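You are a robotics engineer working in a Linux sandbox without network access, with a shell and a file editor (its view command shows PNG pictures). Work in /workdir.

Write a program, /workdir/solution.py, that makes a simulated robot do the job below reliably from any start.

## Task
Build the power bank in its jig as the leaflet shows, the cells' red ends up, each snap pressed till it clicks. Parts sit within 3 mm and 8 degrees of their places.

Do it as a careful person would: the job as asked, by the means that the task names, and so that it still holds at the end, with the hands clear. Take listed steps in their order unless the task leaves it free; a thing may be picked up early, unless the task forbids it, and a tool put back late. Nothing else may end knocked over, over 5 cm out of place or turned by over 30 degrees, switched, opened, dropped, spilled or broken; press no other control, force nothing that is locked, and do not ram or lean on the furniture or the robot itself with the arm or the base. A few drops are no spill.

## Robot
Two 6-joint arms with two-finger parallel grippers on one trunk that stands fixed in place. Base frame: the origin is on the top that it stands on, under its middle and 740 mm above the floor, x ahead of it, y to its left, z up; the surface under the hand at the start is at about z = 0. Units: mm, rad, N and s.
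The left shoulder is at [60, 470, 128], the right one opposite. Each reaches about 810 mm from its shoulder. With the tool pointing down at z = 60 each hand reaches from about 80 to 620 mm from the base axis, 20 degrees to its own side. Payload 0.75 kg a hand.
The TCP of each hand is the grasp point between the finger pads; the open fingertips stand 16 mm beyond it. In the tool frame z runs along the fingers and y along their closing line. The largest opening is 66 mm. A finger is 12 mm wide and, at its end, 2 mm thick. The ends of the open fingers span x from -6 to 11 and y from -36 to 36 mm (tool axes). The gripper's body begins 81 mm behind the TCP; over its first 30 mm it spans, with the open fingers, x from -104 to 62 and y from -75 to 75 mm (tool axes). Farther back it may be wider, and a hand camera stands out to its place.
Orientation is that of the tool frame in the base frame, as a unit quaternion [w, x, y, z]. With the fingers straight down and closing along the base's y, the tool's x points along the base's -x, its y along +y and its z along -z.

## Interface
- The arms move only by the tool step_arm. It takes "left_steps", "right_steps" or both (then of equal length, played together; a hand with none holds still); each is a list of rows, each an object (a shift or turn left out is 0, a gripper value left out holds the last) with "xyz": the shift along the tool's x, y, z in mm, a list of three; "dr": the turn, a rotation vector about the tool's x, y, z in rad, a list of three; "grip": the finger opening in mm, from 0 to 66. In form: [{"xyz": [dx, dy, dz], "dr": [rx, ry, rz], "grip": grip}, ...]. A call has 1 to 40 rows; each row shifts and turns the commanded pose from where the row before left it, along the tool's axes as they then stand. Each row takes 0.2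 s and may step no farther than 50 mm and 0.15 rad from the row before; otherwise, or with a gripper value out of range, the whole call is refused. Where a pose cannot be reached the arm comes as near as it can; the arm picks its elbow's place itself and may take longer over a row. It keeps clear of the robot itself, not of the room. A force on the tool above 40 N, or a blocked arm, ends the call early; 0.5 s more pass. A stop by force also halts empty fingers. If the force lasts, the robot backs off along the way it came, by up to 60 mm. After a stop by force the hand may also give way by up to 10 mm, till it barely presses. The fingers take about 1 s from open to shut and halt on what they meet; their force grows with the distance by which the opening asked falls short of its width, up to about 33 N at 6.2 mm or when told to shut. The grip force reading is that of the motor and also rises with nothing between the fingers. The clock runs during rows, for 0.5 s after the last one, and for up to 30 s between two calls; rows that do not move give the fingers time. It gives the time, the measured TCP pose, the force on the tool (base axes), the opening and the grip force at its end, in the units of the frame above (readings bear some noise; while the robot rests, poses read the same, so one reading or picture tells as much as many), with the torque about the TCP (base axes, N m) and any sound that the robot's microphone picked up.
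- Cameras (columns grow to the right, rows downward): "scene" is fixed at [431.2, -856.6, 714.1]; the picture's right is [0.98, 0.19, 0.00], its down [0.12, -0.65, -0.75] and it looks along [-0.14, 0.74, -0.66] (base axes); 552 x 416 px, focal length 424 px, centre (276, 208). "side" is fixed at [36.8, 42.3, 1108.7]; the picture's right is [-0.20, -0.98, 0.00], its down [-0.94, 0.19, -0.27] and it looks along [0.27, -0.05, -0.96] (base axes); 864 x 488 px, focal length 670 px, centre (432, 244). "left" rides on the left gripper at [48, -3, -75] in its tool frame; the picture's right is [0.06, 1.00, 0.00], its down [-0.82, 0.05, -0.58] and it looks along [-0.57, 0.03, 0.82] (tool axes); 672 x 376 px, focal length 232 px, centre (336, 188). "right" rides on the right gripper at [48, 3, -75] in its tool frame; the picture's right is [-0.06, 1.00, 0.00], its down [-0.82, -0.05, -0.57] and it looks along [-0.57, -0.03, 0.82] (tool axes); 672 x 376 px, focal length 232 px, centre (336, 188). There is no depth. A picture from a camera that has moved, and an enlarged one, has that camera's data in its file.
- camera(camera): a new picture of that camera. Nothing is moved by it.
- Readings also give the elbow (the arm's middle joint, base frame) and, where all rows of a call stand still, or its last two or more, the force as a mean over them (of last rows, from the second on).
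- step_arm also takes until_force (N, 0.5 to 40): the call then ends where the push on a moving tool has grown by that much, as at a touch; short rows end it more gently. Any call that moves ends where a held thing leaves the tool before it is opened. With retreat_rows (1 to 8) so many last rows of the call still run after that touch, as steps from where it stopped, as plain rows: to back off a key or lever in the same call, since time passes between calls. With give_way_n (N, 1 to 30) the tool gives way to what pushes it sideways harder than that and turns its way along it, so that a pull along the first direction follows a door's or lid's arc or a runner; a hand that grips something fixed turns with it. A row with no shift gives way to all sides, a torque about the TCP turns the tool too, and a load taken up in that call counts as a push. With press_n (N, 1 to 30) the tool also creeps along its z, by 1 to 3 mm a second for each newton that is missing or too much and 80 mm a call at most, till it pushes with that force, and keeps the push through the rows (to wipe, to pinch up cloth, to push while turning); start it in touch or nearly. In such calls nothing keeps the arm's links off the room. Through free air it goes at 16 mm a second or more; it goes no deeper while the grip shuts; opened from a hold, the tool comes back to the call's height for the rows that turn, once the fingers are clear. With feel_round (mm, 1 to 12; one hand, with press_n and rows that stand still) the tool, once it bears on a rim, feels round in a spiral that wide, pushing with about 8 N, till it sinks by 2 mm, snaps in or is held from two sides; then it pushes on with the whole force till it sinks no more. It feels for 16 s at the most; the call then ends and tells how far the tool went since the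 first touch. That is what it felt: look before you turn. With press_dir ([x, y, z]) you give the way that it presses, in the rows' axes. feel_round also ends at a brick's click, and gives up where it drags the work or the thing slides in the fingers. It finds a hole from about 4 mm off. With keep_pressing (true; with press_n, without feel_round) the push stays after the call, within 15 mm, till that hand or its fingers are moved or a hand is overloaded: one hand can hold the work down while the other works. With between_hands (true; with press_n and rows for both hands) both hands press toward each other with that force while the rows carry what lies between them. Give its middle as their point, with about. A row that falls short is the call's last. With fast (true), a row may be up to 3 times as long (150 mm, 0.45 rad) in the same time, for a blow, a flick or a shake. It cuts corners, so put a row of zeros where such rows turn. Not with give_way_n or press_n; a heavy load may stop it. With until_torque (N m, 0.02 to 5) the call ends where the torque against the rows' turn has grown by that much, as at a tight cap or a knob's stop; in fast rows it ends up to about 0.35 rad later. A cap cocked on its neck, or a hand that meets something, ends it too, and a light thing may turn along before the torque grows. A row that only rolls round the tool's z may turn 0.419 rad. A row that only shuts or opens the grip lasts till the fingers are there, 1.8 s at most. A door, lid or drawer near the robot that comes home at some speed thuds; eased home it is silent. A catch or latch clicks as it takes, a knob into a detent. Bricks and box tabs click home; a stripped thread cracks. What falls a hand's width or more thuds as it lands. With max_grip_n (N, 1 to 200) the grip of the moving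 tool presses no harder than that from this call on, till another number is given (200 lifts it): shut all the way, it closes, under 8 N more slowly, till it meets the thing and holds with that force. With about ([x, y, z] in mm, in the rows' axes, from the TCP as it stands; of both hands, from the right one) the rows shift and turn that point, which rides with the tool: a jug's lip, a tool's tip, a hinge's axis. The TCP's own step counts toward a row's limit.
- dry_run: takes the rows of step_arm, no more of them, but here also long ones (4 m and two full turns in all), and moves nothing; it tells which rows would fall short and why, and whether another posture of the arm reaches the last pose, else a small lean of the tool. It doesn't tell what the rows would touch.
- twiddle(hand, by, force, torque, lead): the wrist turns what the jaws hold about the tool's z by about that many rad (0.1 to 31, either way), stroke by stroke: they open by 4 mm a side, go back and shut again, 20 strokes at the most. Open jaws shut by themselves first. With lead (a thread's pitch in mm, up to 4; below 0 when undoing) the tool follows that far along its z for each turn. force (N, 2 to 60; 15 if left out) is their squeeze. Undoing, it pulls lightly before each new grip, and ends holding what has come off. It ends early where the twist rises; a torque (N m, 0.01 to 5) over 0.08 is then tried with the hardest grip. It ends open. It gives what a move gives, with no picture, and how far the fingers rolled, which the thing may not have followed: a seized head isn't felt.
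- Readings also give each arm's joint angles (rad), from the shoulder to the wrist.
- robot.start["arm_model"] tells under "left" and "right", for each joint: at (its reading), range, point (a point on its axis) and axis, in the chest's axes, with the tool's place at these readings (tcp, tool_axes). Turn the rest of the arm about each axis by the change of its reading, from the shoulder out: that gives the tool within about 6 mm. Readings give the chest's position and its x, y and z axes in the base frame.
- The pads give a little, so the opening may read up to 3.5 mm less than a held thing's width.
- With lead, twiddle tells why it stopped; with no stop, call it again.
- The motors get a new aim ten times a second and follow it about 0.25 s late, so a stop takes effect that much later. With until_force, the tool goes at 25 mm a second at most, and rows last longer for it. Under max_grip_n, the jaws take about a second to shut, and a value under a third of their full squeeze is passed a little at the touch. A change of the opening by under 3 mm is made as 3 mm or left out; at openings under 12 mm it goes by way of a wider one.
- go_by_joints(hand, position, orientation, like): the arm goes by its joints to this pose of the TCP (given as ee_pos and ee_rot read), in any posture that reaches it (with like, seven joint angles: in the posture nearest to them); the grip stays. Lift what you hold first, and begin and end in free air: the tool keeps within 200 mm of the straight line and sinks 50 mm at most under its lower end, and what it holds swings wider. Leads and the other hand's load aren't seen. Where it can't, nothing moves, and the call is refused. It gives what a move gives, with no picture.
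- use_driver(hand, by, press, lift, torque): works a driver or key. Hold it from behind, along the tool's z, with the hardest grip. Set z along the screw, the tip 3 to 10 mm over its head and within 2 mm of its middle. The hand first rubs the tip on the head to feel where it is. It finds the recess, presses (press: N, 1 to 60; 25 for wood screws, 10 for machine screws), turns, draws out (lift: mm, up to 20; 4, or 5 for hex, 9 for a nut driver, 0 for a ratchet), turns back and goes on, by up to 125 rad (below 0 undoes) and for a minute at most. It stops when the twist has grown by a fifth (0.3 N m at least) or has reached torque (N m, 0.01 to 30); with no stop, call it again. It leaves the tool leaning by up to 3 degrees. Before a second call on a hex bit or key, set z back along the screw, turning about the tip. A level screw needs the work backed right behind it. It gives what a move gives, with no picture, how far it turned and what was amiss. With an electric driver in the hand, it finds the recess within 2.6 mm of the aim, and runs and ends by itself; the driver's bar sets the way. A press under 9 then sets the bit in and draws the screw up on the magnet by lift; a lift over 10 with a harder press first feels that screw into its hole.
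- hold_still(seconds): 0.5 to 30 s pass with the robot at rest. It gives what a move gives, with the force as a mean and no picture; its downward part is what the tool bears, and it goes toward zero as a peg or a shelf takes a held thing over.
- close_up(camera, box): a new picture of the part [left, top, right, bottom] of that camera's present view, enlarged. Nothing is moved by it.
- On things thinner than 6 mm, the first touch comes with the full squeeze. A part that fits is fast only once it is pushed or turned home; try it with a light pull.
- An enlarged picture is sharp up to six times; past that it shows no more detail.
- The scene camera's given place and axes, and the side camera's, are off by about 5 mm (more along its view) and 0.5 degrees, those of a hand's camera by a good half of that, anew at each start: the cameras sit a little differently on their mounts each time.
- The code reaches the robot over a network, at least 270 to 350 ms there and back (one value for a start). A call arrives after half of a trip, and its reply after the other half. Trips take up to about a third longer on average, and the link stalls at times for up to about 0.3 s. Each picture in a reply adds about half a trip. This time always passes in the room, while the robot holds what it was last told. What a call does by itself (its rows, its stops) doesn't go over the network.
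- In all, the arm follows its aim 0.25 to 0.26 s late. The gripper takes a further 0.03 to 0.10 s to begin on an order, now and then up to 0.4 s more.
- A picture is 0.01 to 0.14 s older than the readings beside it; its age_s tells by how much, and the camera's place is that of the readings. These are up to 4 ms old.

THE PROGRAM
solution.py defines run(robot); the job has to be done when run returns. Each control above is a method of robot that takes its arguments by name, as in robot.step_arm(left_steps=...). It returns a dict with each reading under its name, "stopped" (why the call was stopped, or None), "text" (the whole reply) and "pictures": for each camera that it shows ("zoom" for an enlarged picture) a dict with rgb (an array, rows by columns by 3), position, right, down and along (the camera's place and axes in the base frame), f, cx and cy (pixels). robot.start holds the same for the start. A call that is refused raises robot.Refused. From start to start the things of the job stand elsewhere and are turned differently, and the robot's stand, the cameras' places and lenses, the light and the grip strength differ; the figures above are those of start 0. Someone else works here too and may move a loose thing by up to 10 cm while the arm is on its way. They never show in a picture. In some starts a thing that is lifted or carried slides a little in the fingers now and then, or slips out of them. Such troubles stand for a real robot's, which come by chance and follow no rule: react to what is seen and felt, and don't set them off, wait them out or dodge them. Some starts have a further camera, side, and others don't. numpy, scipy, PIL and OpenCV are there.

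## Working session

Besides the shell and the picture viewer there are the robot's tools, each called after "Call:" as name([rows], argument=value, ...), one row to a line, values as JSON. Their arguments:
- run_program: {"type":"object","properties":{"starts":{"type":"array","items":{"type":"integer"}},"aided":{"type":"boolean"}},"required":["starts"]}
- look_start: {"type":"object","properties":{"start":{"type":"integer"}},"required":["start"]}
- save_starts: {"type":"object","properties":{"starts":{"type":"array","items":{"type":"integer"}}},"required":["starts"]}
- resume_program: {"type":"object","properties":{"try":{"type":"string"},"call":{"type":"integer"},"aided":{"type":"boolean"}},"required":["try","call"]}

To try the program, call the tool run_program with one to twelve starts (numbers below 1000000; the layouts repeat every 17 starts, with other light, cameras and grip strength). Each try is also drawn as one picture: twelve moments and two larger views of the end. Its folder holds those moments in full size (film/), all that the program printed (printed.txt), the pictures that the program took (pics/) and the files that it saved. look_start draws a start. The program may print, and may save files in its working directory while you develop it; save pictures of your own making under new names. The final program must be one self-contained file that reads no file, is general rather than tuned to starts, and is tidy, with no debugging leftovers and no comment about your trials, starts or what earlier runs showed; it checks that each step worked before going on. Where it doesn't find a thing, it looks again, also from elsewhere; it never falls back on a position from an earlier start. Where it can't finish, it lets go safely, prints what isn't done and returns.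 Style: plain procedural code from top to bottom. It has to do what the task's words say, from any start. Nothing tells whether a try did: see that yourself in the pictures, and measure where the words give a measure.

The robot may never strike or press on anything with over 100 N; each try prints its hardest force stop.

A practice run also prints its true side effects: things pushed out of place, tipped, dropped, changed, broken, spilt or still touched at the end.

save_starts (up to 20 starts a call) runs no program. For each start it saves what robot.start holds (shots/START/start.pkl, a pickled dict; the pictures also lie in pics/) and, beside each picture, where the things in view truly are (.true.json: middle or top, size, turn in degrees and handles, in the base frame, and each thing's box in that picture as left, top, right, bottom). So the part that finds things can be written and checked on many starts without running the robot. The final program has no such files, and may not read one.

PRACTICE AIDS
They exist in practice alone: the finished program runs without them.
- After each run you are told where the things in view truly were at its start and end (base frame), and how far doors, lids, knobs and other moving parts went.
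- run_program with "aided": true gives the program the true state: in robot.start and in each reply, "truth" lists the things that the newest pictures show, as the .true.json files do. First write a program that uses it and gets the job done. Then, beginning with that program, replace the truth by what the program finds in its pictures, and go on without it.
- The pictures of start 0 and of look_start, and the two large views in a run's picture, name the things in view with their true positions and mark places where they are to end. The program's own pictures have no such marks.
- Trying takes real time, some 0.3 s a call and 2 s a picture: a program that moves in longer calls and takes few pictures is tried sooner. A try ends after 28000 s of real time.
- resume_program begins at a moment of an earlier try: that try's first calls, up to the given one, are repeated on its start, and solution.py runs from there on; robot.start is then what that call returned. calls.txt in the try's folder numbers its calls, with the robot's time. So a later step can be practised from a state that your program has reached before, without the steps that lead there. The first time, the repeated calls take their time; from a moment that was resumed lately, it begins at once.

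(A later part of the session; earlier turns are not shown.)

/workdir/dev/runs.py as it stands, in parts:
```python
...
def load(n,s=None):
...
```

View /workdir/view/a.png

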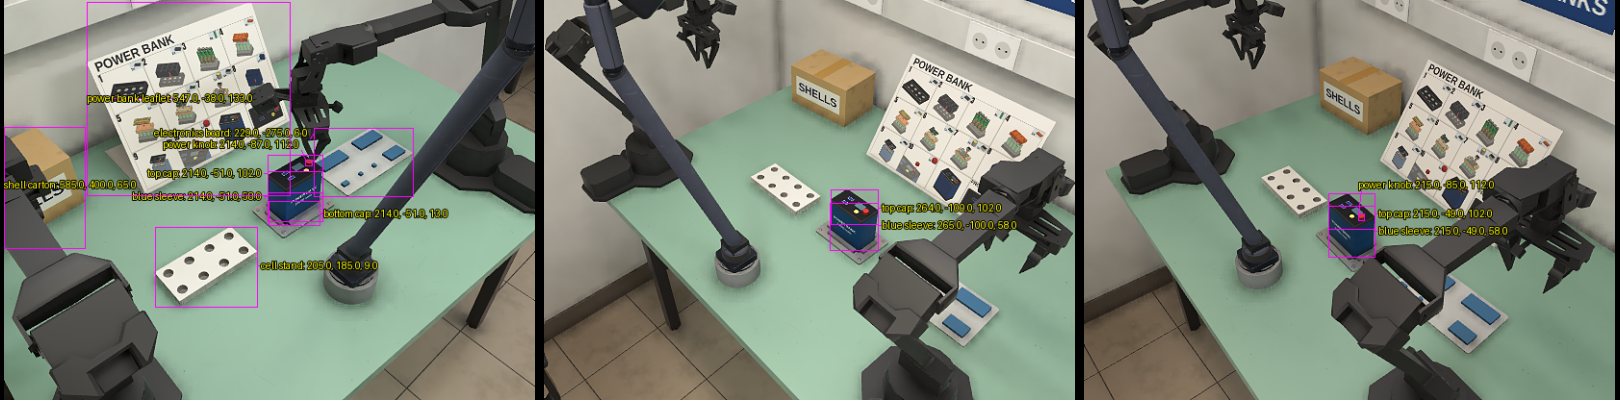

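```bash
cd /workdir && cat > dev/tr.py <<'E'
import sys,pickle,glob,numpy as np
# tr.py run name first last : true track of things whose name contains `name`
d=glob.glob('/workdir/runs/%s*'%sys.argv[1])[0]; L=pickle.load(open(d+'/log.pkl','rb')); a,b=int(sys.argv[3]),int(sys.argv[4]); seen=set()
for i,(n,k,r) in enumerate(L):
    for t in r.get('truth') or []:
        if sys.argv[2] in t['name']:
            key=(t['name'],*(np.array(t['centre'])//3),t['tilt']//3)
            if key not in seen and a<=i<=b: print(i,t['name'],t['centre'],t['yaw'],t['tilt'])
            seen.add(key)
E
cat > dev/calls.py <<'E'
import sys,pickle,glob,numpy as np
d=glob.glob('/workdir/runs/%s*'%sys.argv[1])[0]; L=pickle.load(open(d+'/log.pkl','rb'))
for i in range(int(sys.argv[2]),int(sys.argv[3])+1):
    n,k,r=L[i]; h='left' if 'left_steps' in k or k.get('hand')=='left' else 'right'
    if h+'_ee_pos' in r and n!='close_up': print(i,n[:4],h[0],len(k.get(h+'_steps',[])),r['t'],r[h+'_ee_pos'],r[h+'_opening'],r[h+'_force'],(r['stopped'] or '')[:70],r.get('heard') or '')
E
sed -n '/^31[0-9]/,/^356/p' runs/021_start34/notes.txt | cut -c1-150; python3 dev/calls.py 021_start34 320 330; python3 dev/tr.py 021_start34 lower 0 1000
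```

```text
311 over [ 0.4 -0.1  2.8] [1.6, -5.7, 0.7]
312 sunk [ 0.2  1.1 -3.3] [-0.8, 3.0, 1.2] None
313 down [-0.5 -1.1  4.6] [1.2, -2.4, 5.4]
313 pressed [-0.5 -1.1  4.6] 0
316 base 0.96 117.11 [-0.  -0.  -0.4  0.3 -0.3  0.1] [-0.3  0.1  0.1 -0.   0.1  0.1] #77
317 seated 0.94 [ 0.8 -0.1 -0.   0.  -0.3  0.3] #78
317 flips [50.4 13.8]
318 === checkpoint step 7 call 318 t 622.60 cpu 52
318 plan cell right 31.16 seat [37, 56] 20 53
322 sight cell 0.46 0.53 [-0.1  0.9 -0.1  0.2  1.5 -4.3] #79
322 flips [18.4  3.4]
324 sight cell 0.46 0.53 [-0.1  0.1  0.4 -0.  -0.2  0.1] #80
328 SETBACK the right arm was stopped: stopped in row 6 (right hand): the force on the tool passed its limit at 40 N (the readings are from after the 
337 candidate cell 0.55 [ 203.3 -155.2   14.5] 82 #81
341 closer cell 0.58 [ 202.5 -155.1   16.7] 85 #82
341 plan cell right 32.67 seat [51, 56] 4 58
344 sight cell 0.50 0.60 [ 2.1 -9.2  7.   0.1 -2.3 -1.1] #83
344 flips [20.7 18.2]
344 lies otherwise [ 2.1 -9.1  7.   0.1 -2.4 -1.1]
345 plan cell right 27.94 seat [38, 56] 11 63
348 sight cell 0.51 0.60 [ 0.9  2.5  1.1 -0.1  0.8  1.7] #84
348 flips [26.1 14.5]
351 sight cell 0.44 0.52 [-1.3  0.5 -0.3 -0.  -0.1 -0. ] #85
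354 gripped 0.00 18.10 [-0.4 -0.3  0.2]
354 SETBACK the fingers did not close on the cell
362 candidate cell 0.62 [ 248.6 -143.4   53.2] 7 #86
366 closer cell 0.67 [ 196.2 -150.3   10.9] 83 #87
366 plan cell right 30.35 seat [38, 56] 4 71
369 sight cell 0.49 0.56 [ 0.4 -3.8  1.3 -0.1 -0.5  1.3] #88
369 flips [18.1  8.7]
371 sight cell 0.45 0.51 [-0.5  0.4 -0.5  0.   0.1 -0.2] #89
375 gripped 16.60 18.10 [-0.7  0.8  0.4]
377 held cell 0.96 112.78 [-0.  -0.3 -0.2  0.2  0.  -0.4] #90
377 plan cell right 32.61 seat [56] 0 72
380 held cell 0.76 75.17 [-0.  -0.1 -0.1  0.   0.4  0. ] #91
380 base 0.79 7.12 [-1.7  0.3 -0.9  0.4  0.4 -0.2] [-0.1  0.2  0.1 -0.  -0.  -0. ] #92
383 held cell 0.77 61.67 [ 0.   0.  -0.1 -0.   0.8  0. ] #93
383 base 0.96 148.37 [ 0.1 -0.1  0.   0.1  0.1 -0.1] [ 0.4  0.   0.1 -0.1  0.1  0. ] #94
386 over [0.9 1.1 4.6] [-5.4, -3.5, -1.5]
387 sunk [-1.  -0.4 -6. ] [-2.2, -2.0, 1.7] None
388 down [-0.2  0.9  1.9] [-0.4, -3.1, 9.4]
389   press 8 [ 276.6 -112.3    9.2] [-5.6, 4.5, 16.0] None None
390 pressed [ 0.9 -1.3  0.3] 0
393 base 0.02 2.89 [-0.1 -0.2 -0.1 -0.   0.2  0.2] [ 0.4  0.2 -0.  -0.   0.  -0.2] #95
394 seated 0.12 [ 0.2 -0.1  3.8  0.3  0.5  0. ] #96
394 SETBACK the cell is not to be seen in its seat
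402 candidate cell 0.57 [365.9 -26.3  13.3] 89 #97
406 closer cell 0.55 [ 383.6 -143.7   18.4] 93 #98
406 plan cell right 27.62 seat [48, 45] 11 78
409 sight cell 0.20 0.34 [ 7.1 -9.3 -3.3 -1.3 -0.5  2.3] #99
409 SETBACK the cell is not where it was
417 candidate cell 0.57 [ 335.6 -197.4   11.5] 90 #100
421 closer cell 0.75 [326.8 -89.1  32.4] 1 #101
421 plan cell right 22.51 seat [12, 11] 8 88
424 sight cell 0.42 0.45 [-1.2 -0.1  1.5 -0.   0.4  0.4] #102
424 flips [7.8 4.8]
426 sight cell 0.47 0.51 [-0.   0.1  0.1  0.   0.  -0.1] #103
429 gripped 16.60 18.10 [ 0.1  0.1 -0.7]
431 held cell 0.70 96.08 [0.6 0.  0.3 0.1 0.7 0. ] #104
431 plan cell right 21.81 seat [11] 0 89
434 held cell 0.73 85.23 [-0.1  0.1 -0.1 -0.1 -0.1 -0. ] #105
434 base 0.32 40.09 [-0.5  0.1  0.1  0.   0.   0.1] [ 1.4  1.1  0.1 -0.   0.  -0.7] #106
437 held cell 0.76 83.04 [-0.5  0.1 -0.  -0.1 -0.4 -0. ] #107
437 base 0.26 63.35 [-0.6 -0.6  0.5 -0.1  0.1 -0.5] [ 0.6  0.6 -0.1 -0.   0.   0.9] #108
441 over [0.6 0.2 4.6] [2.9, 3.4, 0.3]
442 sunk [0.4 1.2 2.1] [-2.3, -2.7, 7.1] None
443 sunk more [0.3 1.6 2.1] [-0.6, -1.1, 7.0] None
446 held cell 0.78 84.68 [-0.2 -0.2  0.1  0.1 -0.3  0. ] #109
446 base 0.28 62.49 [-1.4 -0.9 -0.5 -0.1 -0.   0.3] [ 1.4  0.9 -0.1 -0.   0.  -0.6] #110
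449 over [0.5 0.4 3.3] [-0.1, -0.5, -0.5]
450 sunk [-0.2  1.3  2.6] [-2.2, -2.9, 9.2] None
451 sunk more [-0.3  1.7  2.6] [-2.3, -3.1, 6.5] None
454 held cell 0.75 82.00 [-0.6 -0.2 -0.1  0.2 -0.6  0. ] #111
454 base 0.27 61.15 [-1.3 -0.9 -0.  -0.1  0.2  0.6] [ 1.2  0.9 -0.  -0.   0.  -0.7] #112
455 over [0.  0.6 4.1] [-1.5, -1.4, -0.9]
456 sunk [-0.8  2.   2.4] [-3.2, -4.4, 7.5] None
457 sunk more [-0.9  2.3  2.3] [0.5, -0.2, 7.4] None
460 held cell 0.78 84.10 [-1.  -0.2 -0.2  0.2 -1.   0. ] #113
460 base 0.25 52.11 [-1.2 -0.9  0.   0.1 -0.3  0.6] [ 1.3  0.6  0.1 -0.   0.  -0.7] #114
462 over [0.6 1.  3.1] [1.7, 1.5, 0.0]
463 sunk [0.2 1.5 2.5] [-3.9, -3.9, 7.6] None
464 sunk more [-0.   1.9  2.5] [-1.4, -1.1, 7.6] None
467 held cell 0.78 83.12 [-0.3 -0.3  0.   0.2 -0.3  0.1] #115
467 base 0.28 60.89 [-1.5 -0.5 -0.1 -0.1  0.3  0.8] [ 1.2  0.9 -0.  -0.   0.  -0.7] #116
467 over [0.4 0.1 3.5] [0.4, -0.2, 2.7]
468 sunk [0.3 0.9 2.8] [-1.2, -1.7, 9.4] None
469 sunk more [0.3 1.  2.8] [-2.8, -2.6, 7.3] None
470 SETBACK the cell does not go in
471 plan cell right 22.32 seat [13] 0 91
474 held cell 0.78 87.80 [ 1.9 -0.   0.1  0.1  1.6  0. ] #117
474 base 0.12 14.78 [-0.4  0.2 -0.2 -0.1  0.3  0. ] [ 0.5  0.9  0.1 -0.   0.  -0.8] #118
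477 held cell 0.77 82.19 [-1.9  0.1 -0.1 -0.1 -1.6 -0. ] #119
477 base 0.22 45.81 [-0.5 -0.9  0.2  0.   0.1  0.8] [ 1.1  0.5  0.  -0.   0.  -1.6] #120
481 over [0.2 1.2 3.7] [-0.3, 0.1, 0.1]
482 sunk [-0.7  1.9  2.1] [-3.0, -4.6, 8.0] None
483 sunk more [-0.9  2.3  2.2] [-0.5, -1.1, 8.1] None
486 held cell 0.77 83.08 [-0.6 -0.  -0.2  0.  -0.6  0. ] #121
486 base 0.24 52.65 [-0.1 -0.5  0.1 -0.   0.2  0.2] [ 0.7  0.8 -0.1 -0.   0.   0.8] #122
493 over [0.2 0.7 5.6] [-1.2, -1.1, -1.4]
494 sunk [-0.5  1.2  2.7] [-3.5, -5.1, 7.8] None
495 sunk more [-0.8  1.6  2.7] [-1.0, -1.9, 5.7] None
498 held cell 0.78 81.23 [-0.4  0.  -0.2  0.  -0.4  0. ] #123
498 base 0.25 54.16 [-0.7 -0.9  0.4 -0.1 -0.  -0.6] [ 0.7  0.8 -0.1 -0.   0.   0.8] #124
498 over [0.4 0.9 5.9] [0.9, 0.9, 2.2]
499 sunk [0.1 1.7 2.6] [-4.1, -3.0, 10.6] None
500 sunk more [-0.   1.9  2.7] [-1.9, -2.5, 8.1] None
503 held cell 0.81 85.39 [-0.2 -0.1 -0.   0.1 -0.2  0. ] #125
503 base 0.26 60.09 [ 0.2 -0.8 -0.3  0.2 -0.   0.3] [-0.2  0.9 -0.  -0.  -0.  -0.1] #126
503 over [0.9 1.2 6.1] [6.5, 6.1, -0.9]
504 sunk [-1.   2.6  2.7] [-2.0, -1.0, 10.2] None
505 sunk more [-1.1  2.8  2.7] [-1.3, -2.2, 7.3] None
508 held cell 0.79 83.19 [ 0.   0.1 -0.  -0.1  0.  -0. ] #127
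508 base 0.23 53.81 [ 0.2 -0.9 -0.3  0.1  0.   0.2] [-0.2  0.3 -0.  -0.  -0.  -0.3] #128
510 over [0.6 0.8 4.8] [2.4, 1.7, 0.7]
511 sunk [-0.3  1.6  3.4] [-2.7, -3.2, 9.8] None
512 sunk more [-0.5  2.   3.5] [-1.4, -2.1, 7.4] None
513 SETBACK the cell does not go in
523 candidate cell 0.61 [328.8 -90.7  35.5] 1 #129
527 closer cell 0.63 [329.4 -90.8  33.8] 1 #130
527 plan cell right 23.28 seat [34, 34] 0 102
530 sight cell 0.67 0.78 [-0.4  1.2 -1.8  0.7  1.1 -4.4] #131
530 flips [53.3 22.6]
533 sight cell 0.83 0.97 [ 0.1 -0.1 -0.3 -0.1  0.1 -2.3] #132
536 gripped 16.60 18.10 [ 0.6 -0.1  1. ]
538 held cell 0.87 127.32 [-0.2  0.5 -0.4 -0.4  0.1  0.3] #133
538 plan cell right 18.47 seat [34] 0 103
541 held cell 0.89 114.70 [-0.1 -0.1  0.2  0.1 -0.1 -0. ] #134
541 base 0.11 9.01 [-0.6 -0.3 -0.4 -0.   0.  -0. ] [ 0.2 -0.  -0.  -0.   0.  -0.2] #135
544 held cell 0.77 84.20 [ 0.1 -0.1 -0.1  0.1  0.1 -0.1] #136
544 base 0.12 27.44 [0.4 0.6 0.2 0.  0.1 0.4] [ 0.1 -0.1 -0.  -0.   0.  -0.6] #137
548 over [1.1 0.9 3.8] [-1.7, -2.6, -2.3]
549 sunk [-0.3  1.7  1.1] [-1.0, -1.1, 6.7] None
550 sunk more [-0.7  2.3  0.9] [-1.7, -2.0, 6.9] None
553 held cell 0.80 85.77 [ 0.4 -0.1 -0.3  0.1  0.5 -0. ] #138
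553 base 0.13 29.13 [-0.3 -0.4 -0.3  0.1 -0.3  0.3] [-0.1 -0.1  0.1  0.  -0.  -0.1] #139
555 over [0.4 0.4 4.2] [-0.1, 0.3, -1.2]
556 sunk [-1.3  1.9  1. ] [-4.6, -3.4, 7.7] None
557 sunk more [-1.5  2.   1. ] [-2.5, -2.4, 7.3] None
560 held cell 0.83 87.58 [ 0.9 -0.1 -0.6  0.1  1.  -0.1] #140
560 base 0.13 28.35 [ 0.1 -0.1  0.3  0.2 -0.1  0.2] [ 0.2  0.  -0.1  0.   0.  -0.4] #141
564 over [0.7 0.8 3. ] [-3.4, -2.2, -1.8]
565 sunk [-0.2  1.4  0.8] [-5.8, -4.3, 6.3] None
566 sunk more [-0.5  2.8  0.7] [-3.4, -3.4, 8.4] None
569 held cell 0.82 86.71 [ 0.7  0.1 -0.5 -0.1  0.8  0. ] #142
569 base 0.10 20.31 [-0.1 -0.3 -0.   0.1  0.2  0.3] [-0.3 -0.7 -0.1  0.  -0.  -0.6] #143
571 over [1.  0.8 3.4] [1.7, 2.1, -1.1]
572 sunk [-0.7  1.6  0.7] [-4.5, -3.9, 8.9] None
573 sunk more [-0.8  1.9  0.8] [-2.6, -2.3, 8.0] None
576 held cell 0.83 84.82 [ 1.6  0.3 -1.2 -0.2  1.8  0.2] #144
576 base 0.11 25.20 [-0.2  1.  -0.2  0.  -0.1  0.4] [ 0.   0.2  0.1 -0.  -0.  -0.3] #145
579 over [1.  0.5 5.5] [-1.6, -1.2, -1.2]
580 sunk [-0.2  1.   1. ] [-1.5, -2.1, 7.3] None
581 sunk more [-0.5  1.5  0.9] [-1.9, -3.1, 7.1] None
582 SETBACK the cell does not go in
592 candidate cell 0.56 [324.9 -96.9  35.8] 2 #146
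596 closer cell 0.64 [326.3 -96.8  34.1] 2 #147
596 plan cell right 23.84 seat [35, 34] 0 115
599 sight cell 0.58 0.64 [ 0.6 -0.1  0.4 -0.7 -0.   1.1] #148
599 flips [31.3 13.2]
601 sight cell 0.58 0.63 [ 0.3  0.4 -0.4 -0.1 -0.2  2.1] #149
604 gripped 16.60 18.10 [0.6 0.2 1.2]
606 held cell 0.75 86.11 [ 0.4 -0.6  0.7  0.4  0.1  0.3] #150
606 plan cell right 18.36 seat [34] 0 116
609 held cell 0.64 58.78 [-0.3  0.6 -0.5 -0.4 -0.5 -0.3] #151
609 base 0.26 30.78 [-0.6  0.2  0.3 -0.1  0.2 -0. ] [ 0.8  0.1  0.  -0.   0.   0.1] #152
612 held cell 0.71 58.30 [ 0.5  0.  -0.8  0.   0.1  0. ] #153
612 base 0.28 57.21 [-0.7 -0.1  0.1 -0.1 -0.  -0. ] [ 0.9  0.1 -0.   0.   0.   0.1] #154
615 over [1.2 1.  4.9] [-2.3, -2.5, -2.3]
616 sunk [-0.9  2.4  3.3] [-3.9, -2.8, 8.5] None
617 sunk more [-0.9  2.5  3.3] [-2.0, -1.3, 6.1] None
620 held cell 0.68 57.82 [-0.4  0.4 -0.3 -0.3 -0.5 -0.2] #155
620 base 0.28 57.26 [-0.9 -0.  -0.1  0.   0.1 -0.1] [ 0.8  0.1 -0.  -0.   0.   0. ] #156
622 over [1.1 0.7 4.7] [-3.1, -1.5, -1.8]
623 sunk [-0.8  2.8  3.4] [-4.1, -2.5, 8.5] None
624 sunk more [-0.8  3.   3.4] [-2.6, -1.1, 6.3] None
627 held cell 0.67 57.64 [-1.3 -0.1 -0.8  0.  -1.5  0. ] #157
627 base 0.28 53.76 [-0.9 -0.1  0.1 -0.1 -0.   0. ] [ 0.9  0.  -0.   0.   0.   0. ] #158
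632 over [1.3 0.8 4.8] [-2.4, -1.6, -1.4]
633 sunk [-0.   3.1  3.2] [-4.0, -2.1, 8.7] None
634 sunk more [-0.2  2.9  3.2] [-1.0, -0.8, 7.9] None
637 held cell 0.60 57.26 [-2.7 -0.1 -2.3  0.1 -3.2  0.1] #159
637 base 0.28 52.21 [-0.9 -0.   0.  -0.  -0.1  0. ] [ 1.   0.  -0.  -0.   0.  -0.1] #160
638 over [0.5 0.8 3.9] [1.4, 0.1, 0.4]
639 sunk [-1.6  3.2  2.8] [-4.3, -3.6, 6.8] None
640 sunk more [-2.1  3.5  2.8] [-3.2, -1.9, 7.3] None
643 held cell 0.64 64.32 [-1.4 -0.4 -1.3  0.3 -1.7  0.2] #161
643 base 0.20 34.68 [-1.1 -0.1 -0.   0.2  0.1 -0.1] [0.8 0.1 0.1 0.  0.  0.1] #162
645 over [0.8 0.9 4.6] [-2.3, -2.1, -2.2]
646 sunk [-1.1  3.5  3. ] [-4.8, -3.0, 9.0] None
647 sunk more [-1.1  3.9  3. ] [-3.1, -1.6, 7.9] None
648 SETBACK the cell does not go in
658 candidate cell 0.51 [368.  -24.3   7. ] 88 #163
662 closer cell 0.45 [366.5 -24.    8.2] 93 #164
662 plan cell right 30.71 seat [39, 56] 0 126
665 sight cell 0.62 0.71 [ 2.5  2.7 -1.1 -1.6 -2.2 -1. ] #165
665 flips [41.7 26. ]
667 sight cell 0.77 0.89 [ 0.2 -0.1  0.   0.1 -0.  -0. ] #166
676 gripped 16.60 18.10 [ 0.5 -1.3 -1.3]
678 held cell 0.92 149.84 [ 0.6 -0.8 -0.2  0.5  0.3  0.8] #167
678 plan cell right 24.59 seat [55] 0 127
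681 held cell 0.87 115.64 [ 0.1 -0.3 -0.2  0.1 -0.   0.2] #168
681 base 0.17 18.11 [-0.4  0.1  0.4 -0.  -0.   0.1] [-0.1  0.5  0.  -0.  -0.   0.2] #169
684 held cell 0.79 95.51 [ 0.3  0.3  0.4 -0.1  0.5 -0.2] #170
684 base 0.20 33.85 [ 0.2 -0.4 -0.1 -0.  -0.  -0.1] [-0.3  0.4  0.1 -0.  -0.   0.1] #171
686 over [0.6 0.  3.3] [-1.8, -1.2, -1.1]
687 sunk [0.1 2.1 2.6] [-0.5, -0.3, 5.8] None
688 sunk more [-0.   2.   2.4] [-1.1, -0.4, 7.4] None
691 held cell 0.83 100.53 [-0.5 -0.2 -0.8  0.1 -1.   0.2] #172
691 base 0.17 29.92 [ 0.2 -0.6  0.1 -0.1 -0.  -0.1] [ 0.8  0.5 -0.1 -0.   0.   0.7] #173
692 over [0.7 1.  3.4] [-2.6, -0.3, -0.8]
693 sunk [-0.4  1.4  1.9] [-4.0, -2.4, 7.5] None
694 sunk more [-0.5  1.6  1.8] [-3.5, -1.4, 5.4] None
697 held cell 0.80 98.78 [-0.2 -0.4 -1.2  0.2 -1.3  0.3] #174
697 base 0.18 30.11 [-0.8 -0.4  0.1 -0.1  0.  -0.4] [ 0.6  0.4  0.  -0.   0.   0.2] #175
698 over [0.7 0.2 4.5] [-5.4, -1.7, -1.7]
699 sunk [0.4 1.  2.2] [-3.4, -3.0, 5.9] None
700 sunk more [0.3 1.4 2.2] [-2.6, -1.2, 5.3] None
703 held cell 0.79 94.95 [-0.  -0.   0.1 -0.  -0.1  0. ] #176
703 base 0.18 30.34 [-0.6 -0.2  0.1 -0.  -0.1 -0.2] [ 0.1  0.1 -0.  -0.   0.   0.2] #177
703 over [1.2 0.5 4.8] [1.2, 0.1, 2.8]
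704 sunk [-0.9  1.1  1.8] [-4.7, -2.7, 8.0] None
705 sunk more [-1.2  1.   1.7] [-3.5, -2.2, 6.8] None
708 held cell 0.81 95.80 [-0.4  0.2 -1.3 -0.1 -1.6 -0.2] #178
708 base 0.18 31.25 [-0.2 -0.1  0.2 -0.1 -0.  -0.2] [-0.   0.1  0.  -0.  -0.   0.2] #179
709 over [1.1 0.4 4.1] [-2.3, -1.0, -2.2]
710 sunk [-0.4  1.4  1.2] [-5.0, -2.7, 6.6] None
711 sunk more [-0.5  1.7  1.1] [-2.6, -1.8, 7.4] None
712 SETBACK the cell does not go in
724 candidate cell 0.64 [339.5 -95.   10.1] 90 #180
728 closer cell 0.54 [340.3 -93.6   4.6] 92 #181
728 plan cell right 28.12 seat [35, 56] 0 135
731 sight cell 0.39 0.44 [-1.8  1.5  0.9 -1.1 -0.4 -0.1] #182
731 flips [10.6  5.5]
733 sight cell 0.38 0.45 [ 0.8 -1.1  1.2 -0.5  0.4  0.1] #183
735 gripped 16.60 18.10 [0.1 0.8 0.1]
737 held cell 0.83 130.84 [ 1.3  0.  -3.  -0.  -0.3 -0. ] #184
737 plan cell right 22.76 seat [57] 0 136
740 held cell 0.87 107.45 [ 0.5 -0.   0.3  0.   0.6  0.1] #185
740 base 0.16 17.58 [-0.2  0.1  1.1 -0.1 -0.   0.1] [ 0.1  0.3  0.  -0.   0.   0.1] #186
743 held cell 0.84 96.64 [ 0.1 -0.1 -0.2  0.  -0.   0.1] #187
743 base 0.19 33.17 [-0.2 -0.2 -0.1 -0.1 -0.   0. ] [ 0.1  0.2 -0.  -0.   0.   0.6] #188
743 over [1.1 0.5 5.1] [0.4, 0.5, 2.2]
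744 sunk [0.5 2.5 2. ] [-1.0, -0.6, 9.6] None
745 sunk more [0.2 2.5 2. ] [-0.3, 0.1, 8.5] None
748 held cell 0.84 94.28 [-0.2 -0.  -0.2 -0.  -0.3  0. ] #189
748 base 0.20 34.18 [-0.3 -0.4 -0.  -0.1  0.  -0.3] [ 0.2  0.3 -0.  -0.   0.   0.1] #190
748 over [1.  0.3 5.3] [1.9, -0.2, 2.3]
749 sunk [-0.3  2.8  1.7] [-2.1, -2.9, 7.8] None
750 sunk more [-0.5  3.2  1.8] [2.1, -0.7, 9.5] None
753 held cell 0.86 97.28 [-0.3 -0.1 -0.5  0.  -0.6  0.1] #191
753 base 0.19 31.69 [-0.2 -0.3 -0.1 -0.1 -0.  -0.2] [-0.   0.3  0.  -0.  -0.   0.2] #192
754 over [0.7 1.1 4.3] [-0.3, 0.1, -0.7]
755 sunk [-0.6  2.2  1.6] [-2.5, -2.3, 6.9] None
756 sunk more [-0.7  2.7  1.6] [-1.4, -1.1, 7.6] None
759 held cell 0.84 97.02 [-0.1 -0.  -0.1 -0.  -0.1 -0. ] #193
759 base 0.17 29.68 [-0.1 -0.1 -0.1 -0.   0.1 -0.1] [ 0.5  0.1 -0.1 -0.   0.   0.6] #194
759 over [0.5 0.9 3.8] [1.6, 0.9, 1.9]
760 sunk [-0.   2.4  1.8] [-3.5, -1.9, 8.4] None
761 sunk more [-0.2  2.3  1.8] [2.4, -0.1, 8.7] None
764 held cell 0.85 96.67 [ 0.   0.1 -0.1 -0.  -0.1 -0. ] #195
764 base 0.18 29.95 [-0.6 -0.2  0.2 -0.1 -0.  -0.4] [ 0.1  0.2 -0.  -0.   0.   0.1] #196
767 over [0.7 0.8 3.5] [-0.4, -0.3, -1.0]
768 sunk [-0.3  2.5  1.7] [-2.8, -2.9, 7.0] None
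769 sunk more [-0.2  3.2  1.6] [-2.1, -1.1, 8.1] None
770 SETBACK the cell does not go in
782 candidate cell 0.55 [378.7 -77.3  11.7] 86 #197
786 closer cell 0.61 [340.9 -96.1   5. ] 91 #198
786 plan cell right 28.18 seat [35, 56] 0 143
789 sight cell 0.73 0.78 [-1.6  1.6  0.8 -0.4 -0.4 -0.2] #199
789 flips [62.8  6.9]
791 sight cell 0.73 0.79 [ 0.7 -0.5  0.7 -0.1 -0.1  0.1] #200
800 gripped 16.60 18.10 [ 0.7 -2.1 -3.2]
802 held cell 0.86 104.60 [ 0.8  0.1 -1.3 -0.2 -0.   0.2] #201
802 plan cell right 24.84 seat [56] 4 144
805 held cell 0.86 88.97 [-1.3  0.1  1.9 -0.  -1.2  0.1] #202
805 base 0.00 0.00 [ 0.4 -0.5  0.   0.   0.  -0. ] [0. 0. 0. 0. 0. 0.] #203
808 held cell 0.86 67.49 [ 0.1 -0.1 -0.   0.1  0.1 -0.1] #204
808 base 0.00 0.00 [-0.  -0.1  0.2  0.1  0.  -0. ] [0. 0. 0. 0. 0. 0.] #205
810 over [0.5 0.9 4. ] [0.3, 2.4, -1.4]
811 sunk [ 0.2 -0.7 -1. ] [-1.9, -4.1, 6.2] None
812 sunk more [ 0.6 -0.7 -1.1] [-1.4, -3.8, 6.6] None
815 held cell 0.84 61.51 [ 0.1  0.1 -0.1 -0.   0.4  0. ] #206
815 base 0.00 0.00 [ 0.1 -0.3 -0.2  0.2  0.   0. ] [0. 0. 0. 0. 0. 0.] #207
819 over [0.5 0.7 5.4] [0.9, 0.3, -0.4]
820 sunk [ 0.2 -0.6 -1.2] [-1.7, -4.2, 5.1] None
821 sunk more [ 0.3 -0.6 -1.4] [-1.9, -5.1, 6.6] None
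824 held cell 0.85 63.55 [-0.3  0.1  0.4 -0.1 -0.2  0.1] #208
824 base 0.00 0.00 [-0.3  0.4 -0.1 -0.1 -0.1 -0. ] [0. 0. 0. 0. 0. 0.] #209
830 over [0.3 0.4 2.9] [0.2, 2.2, -0.5]
831 sunk [ 0.1 -0.1 -1.2] [-1.7, -4.0, 5.2] None
832 sunk more [ 0.4 -0.2 -1.3] [-2.7, -3.5, 6.6] None
835 held cell 0.80 58.91 [ 0.5 -0.1 -0.6 -0.   0.7  0. ] #210
835 base 0.00 0.00 [-0.1  0.1  0.1 -0.1  0.1 -0. ] [0. 0. 0. 0. 0. 0.] #211
839 over [0.1 1.1 3.2] [-1.0, -0.7, -0.5]
840 sunk [ 0.2  1.  -1.1] [-1.1, -2.7, 5.8] None
841 sunk more [ 0.5  0.4 -1.6] [-1.3, -4.1, 9.2] None
844 held cell 0.87 67.11 [-0.1  0.  -0.2 -0.  -0.3  0. ] #212
844 base 0.00 0.00 [ 0.4 -0.5  0.1  0.1  0.1 -0. ] [0. 0. 0. 0. 0. 0.] #213
846 over [0.4 0.4 3.3] [-1.1, -0.9, -0.4]
847 sunk [-0.3  0.6 -1.6] [-2.9, -4.1, 5.2] None
848 sunk more [ 0.4  1.4 -1.7] [-1.5, -3.1, 6.1] None
849 SETBACK the cell does not go in
861 candidate cell 0.57 [378.9 -77.3  12.2] 87 #214
865 closer cell 0.71 [ 338.4 -100.6    7.7] 90 #215
865 plan cell right 28.14 seat [45, 45] 0 152
868 sight cell 0.31 0.37 [ 1.6 -1.   1.8  0.4  0.2 -0.1] #216
868 SETBACK the cell is not where it was
876 candidate cell 0.58 [379.2 -76.9  10.8] 86 #217
880 closer cell 0.62 [379.6 -75.3   8.4] 88 #218
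880 plan cell right 42.58 [103.8 -71.9   9.1] [2, 0] 0 163
883 sight cell 0.53 0.58 [-0.8  3.9  1.8 -0.1  1.4 -4.1] #219
883 flips [23.4  4.4]
886 sight cell 0.43 0.50 [-1.   0.   0.7 -0.1  0.8  0.3] #220
889 gripped 16.60 18.10 [ 0.1 -0.6  0.5]
891 held cell 0.80 118.48 [-0.9  0.2  2.6 -0.  -2.3  0.5] #221
891 plan cell right 41.25 [  91.9 -116.2    9.1] [2] 0 169
893 held cell 0.87 128.88 [-0.1  0.1 -1.5  0.1  2.   0.1] #222
895 held cell 0.81 121.31 [-0.  -0.1  0.   0.1 -0.  -0.1] #223
898   press 8 [ 120.3 -101.1    0. ] [2.2, 7.0, 8.6] None None
899 set down [ 0.9 -1.7  0.2] [0.7, 4.0, 3.7]
901 plan cell right 27.86 seat [37, 56] 0 174
904 sight cell 0.87 0.95 [-1.3 -1.8 -2.8 -0.3  0.9 -0.1] #224
904 flips [95.9 46.9]
907 sight cell 0.76 0.82 [ 0.5  0.4  0.4  0.2 -0.3  0.1] #225
916 gripped 16.60 18.10 [-3.9  6.3  1.4]
918 held cell 0.91 111.31 [ 1.7  0.1 -2.7 -0.3  1.   0.6] #226
918 plan cell right 22.46 seat [56] 0 175
921 held cell 0.89 106.03 [-0.1  0.1 -0.2 -0.2 -1.  -0.3] #227
921 base 0.00 0.00 [ 0.4 -0.1  0.1  0.   0.  -0. ] [0. 0. 0. 0. 0. 0.] #228
924 held cell 0.76 69.51 [-0.1 -0.   0.2 -0.   0.  -0.2] #229
924 base 0.16 19.75 [ 0.2  0.1 -0.2  0.   0.1  0.1] [ 0.2 -0.  -0.1 -0.   0.  -0.1] #230
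925 over [1.  0.7 3.7] [0.5, 0.1, -0.9]
926 sunk [-0.6  2.3  0.6] [-1.4, -1.7, 5.5] None
927 sunk more [-0.9  2.7  0.5] [-1.1, -1.2, 7.9] None
930 held cell 0.74 68.98 [ 0.   0.1 -0.2 -0.1 -0.2  0.1] #231
930 base 0.13 15.83 [-0.8 -0.   0.2 -0.1  0.2  0.2] [-0.1 -0.1 -0.1 -0.   0.   0. ] #232
931 over [0.5 0.  3.6] [-2.2, -0.9, -2.3]
932 sunk [-0.4 -0.6 -0.8] [-3.2, -3.3, 5.2] None
933 sunk more [-0.4  0.4 -0.8] [-2.1, -2.6, 5.2] None
936 held cell 0.73 88.39 [ 2.1  0.2  1.6 -0.2  0.8  0.2] #233
936 base 0.14 16.76 [-0.   0.4 -0.   0.1  0.   0.1] [-0.1 -0.  -0.1 -0.   0.   0.1] #234
938 over [0.7 0.6 4.6] [-3.3, -2.4, -1.3]
939 sunk [-0.5  0.8 -0.5] [-3.4, -3.2, 4.2] None
940 sunk more [-0.7  0.7 -0.7] [-2.9, -3.7, 6.0] None
943 held cell 0.75 66.88 [ 0.1  0.1 -0.1 -0.1  0.  -0. ] #235
943 base 0.14 14.70 [ 0.   0.2 -0.3 -0.1  0.1  0.1] [ 0.4 -0.1 -0.1  0.   0.  -0. ] #236
945 over [0.5 0.5 4.1] [-1.5, -0.9, -1.3]
946 sunk [-0.7  1.1 -0.6] [-2.7, -2.5, 5.7] None
947 sunk more [-0.6  0.9 -0.8] [-3.0, -3.1, 7.2] None
950 held cell 0.73 65.06 [ 0.3  0.  -0.4 -0.1  0.4  0. ] #237
950 base 0.15 16.96 [-0.3 -0.3  0.4 -0.1  0.1 -0.1] [ 0.2  0.2  0.2 -0.   0.  -0.2] #238
952 over [0.8 0.6 4.1] [-3.6, -2.5, -0.7]
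953 sunk [-0.5  0.1 -1.6] [-4.0, -3.9, 4.7] None
954 sunk more [-0.6  0.4 -1.7] [-3.0, -3.9, 6.3] None
955 SETBACK the cell does not go in
956 plan cell right 22.85 seat [56] 0 177
959 held cell 0.83 100.54 [-0.5 -0.1  0.5 -0.1 -1.  -0.1] #239
959 base 0.00 0.00 [-0.   0.7 -0.1 -0.1  0.  -0. ] [0. 0. 0. 0. 0. 0.] #240
962 held cell 0.73 65.76 [ 1.2  0.  -1.4 -0.1  1.7 -0. ] #241
962 base 0.10 12.06 [-0.2  0.3  0.1 -0.2  0.1  0.1] [ 0.5  0.6  0.  -0.   0.   0.2] #242
963 over [0.5 0.3 2.6] [0.6, -0.4, -0.9]
964 sunk [-0.4  0.1 -1.4] [-3.3, -3.4, 3.4] None
965 sunk more [-0.5  0.8 -1.5] [-2.3, -2.6, 5.8] None
968 held cell 0.72 64.53 [-0.3  0.1  0.3 -0.1 -0.5  0. ] #243
968 base 0.15 14.51 [ 0.   0.2 -0.  -0.2  0.1  0. ] [ 0.3  0.5  0.1 -0.   0.   0.5] #244
969 over [0.5 0.3 3.8] [-0.5, 0.3, -1.0]
970 sunk [-0.4 -0.6 -1.6] [0.2, -0.4, 3.0] None
971 sunk more [-0.8 -0.3 -1.7] [-4.4, -4.0, 5.5] None
974 held cell 0.74 67.17 [-0.  -0.   0.  -0.  -0.  -0.1] #245
974 base 0.14 12.63 [ 0.2  0.4 -0.1  0.   0.1  0.1] [-0.2  0.  -0.  -0.  -0.   0.3] #246
977 over [0.7 0.8 3.9] [-0.4, 0.2, -1.8]
978 sunk [ 0.1  0.4 -0.9] [-0.3, -0.8, 3.1] None
979 sunk more [-0.   0.8 -1.1] [-2.1, -1.4, 5.0] None
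982 held cell 0.71 64.15 [-0.  -0.   0.  -0.  -0.1 -0. ] #247
982 base 0.14 13.39 [ 0.5 -0.  -0.2 -0.1  0.  -0.1] [-0.4  0.3  0.2 -0.  -0.  -0. ] #248
983 over [0.9 0.3 4.3] [-1.5, -0.6, -0.5]
984 sunk [-0.   0.3 -1. ] [-5.0, -4.5, 3.5] None
985 sunk more [-0.1  0.8 -1.1] [-2.6, -2.9, 5.2] None
988 held cell 0.66 61.10 [-0.  0.  0. -0. -0. -0.] #249
988 base 0.09 9.25 [-0.1  0.5  0.5 -0.  -0.1 -0. ] [ 0.1  0.3  0.1 -0.   0.  -0.1] #250
989 over [0.6 0.8 4.1] [-0.6, -0.1, -0.8]
990 sunk [-0.8  0.5 -1.6] [-2.4, -1.9, 4.2] None
991 sunk more [-1.1  0.4 -1.8] [-2.7, -3.4, 5.8] None
992 SETBACK the cell does not go in
992 FAILED the cell does not go in
320 step r 15 633.4 [228.6, -183.0, 87.2] 22.7 [1.2, 0.4, 3.1]  
321 step r 2 634.8 [228.6, -183.3, 86.0] 35.8 [-2.3, -0.9, 1.0]  
323 step r 4 637.0 [210.9, -165.2, 48.6] 35.8 [2.0, -1.0, 2.7]  
325 step r 3 639.1 [203.9, -156.8, 34.1] 35.8 [6.6, -12.7, 24.2]  
326 step r 8 641.6 [200.7, -153.5, 34.1] 36.2 [-2.7, -17.5, 20.7]  
327 step r 8 644.0 [200.7, -153.4, 34.1] 36.2 [-3.4, -19.3, 23.7]  
328 step r 8 646.0 [200.8, -153.5, 34.1] 35.8 [2.1, -1.5, 6.0] stopped in row 6 (right hand): the force on the tool passed its limit  
329 step r 2 647.3 [200.8, -153.6, 34.1] 35.5 [2.7, 0.1, 2.4]  
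330 go_b r 0 648.3 [200.8, -153.7, 34.1] 35.5 [0.9, -0.7, 5.2]  
0 lower cell spacer [423.0, 104.0, 13.0] 166.0 0
76 lower cell spacer [423.0, 104.0, 33.0] 166.0 1
78 lower cell spacer [264.0, -100.0, 60.0] 90.0 0
79 lower cell spacer [220.0, -101.0, 60.0] 90.0 0
81 lower cell spacer [310.0, -100.0, 61.0] 90.0 1
85 lower cell spacer [265.0, -101.0, 48.0] 90.0 0
86 lower cell spacer [264.0, -101.0, 38.0] 90.0 0
92 lower cell spacer [265.0, -100.0, 31.0] 90.0 0
93 lower cell spacer [265.0, -100.0, 23.0] 90.0 0
94 lower cell spacer [265.0, -99.0, 23.0] 90.0 0
258 lower cell spacer [264.0, -101.0, 24.0] 90.0 2
392 lower cell spacer [287.0, -102.0, 54.0] 94.0 23
393 lower cell spacer [287.0, -102.0, 55.0] 95.0 24
395 lower cell spacer [288.0, -102.0, 55.0] 95.0 24
396 lower cell spacer [327.0, -106.0, 75.0] 84.0 17
397 lower cell spacer [328.0, -106.0, 90.0] 84.0 18
398 lower cell spacer [407.0, -167.0, 24.0] 19.0 90
792 lower cell spacer [407.0, -167.0, 24.0] 17.0 88
794 lower cell spacer [408.0, -169.0, 24.0] 14.0 89
796 lower cell spacer [410.0, -171.0, 24.0] 13.0 90
797 lower cell spacer [411.0, -177.0, 23.0] 7.0 90
799 lower cell spacer [411.0, -177.0, 24.0] 7.0 90
800 lower cell spacer [413.0, -180.0, 24.0] 7.0 90
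801 lower cell spacer [413.0, -181.0, 24.0] 7.0 90
853 lower cell spacer [414.0, -187.0, 24.0] 12.0 90
```

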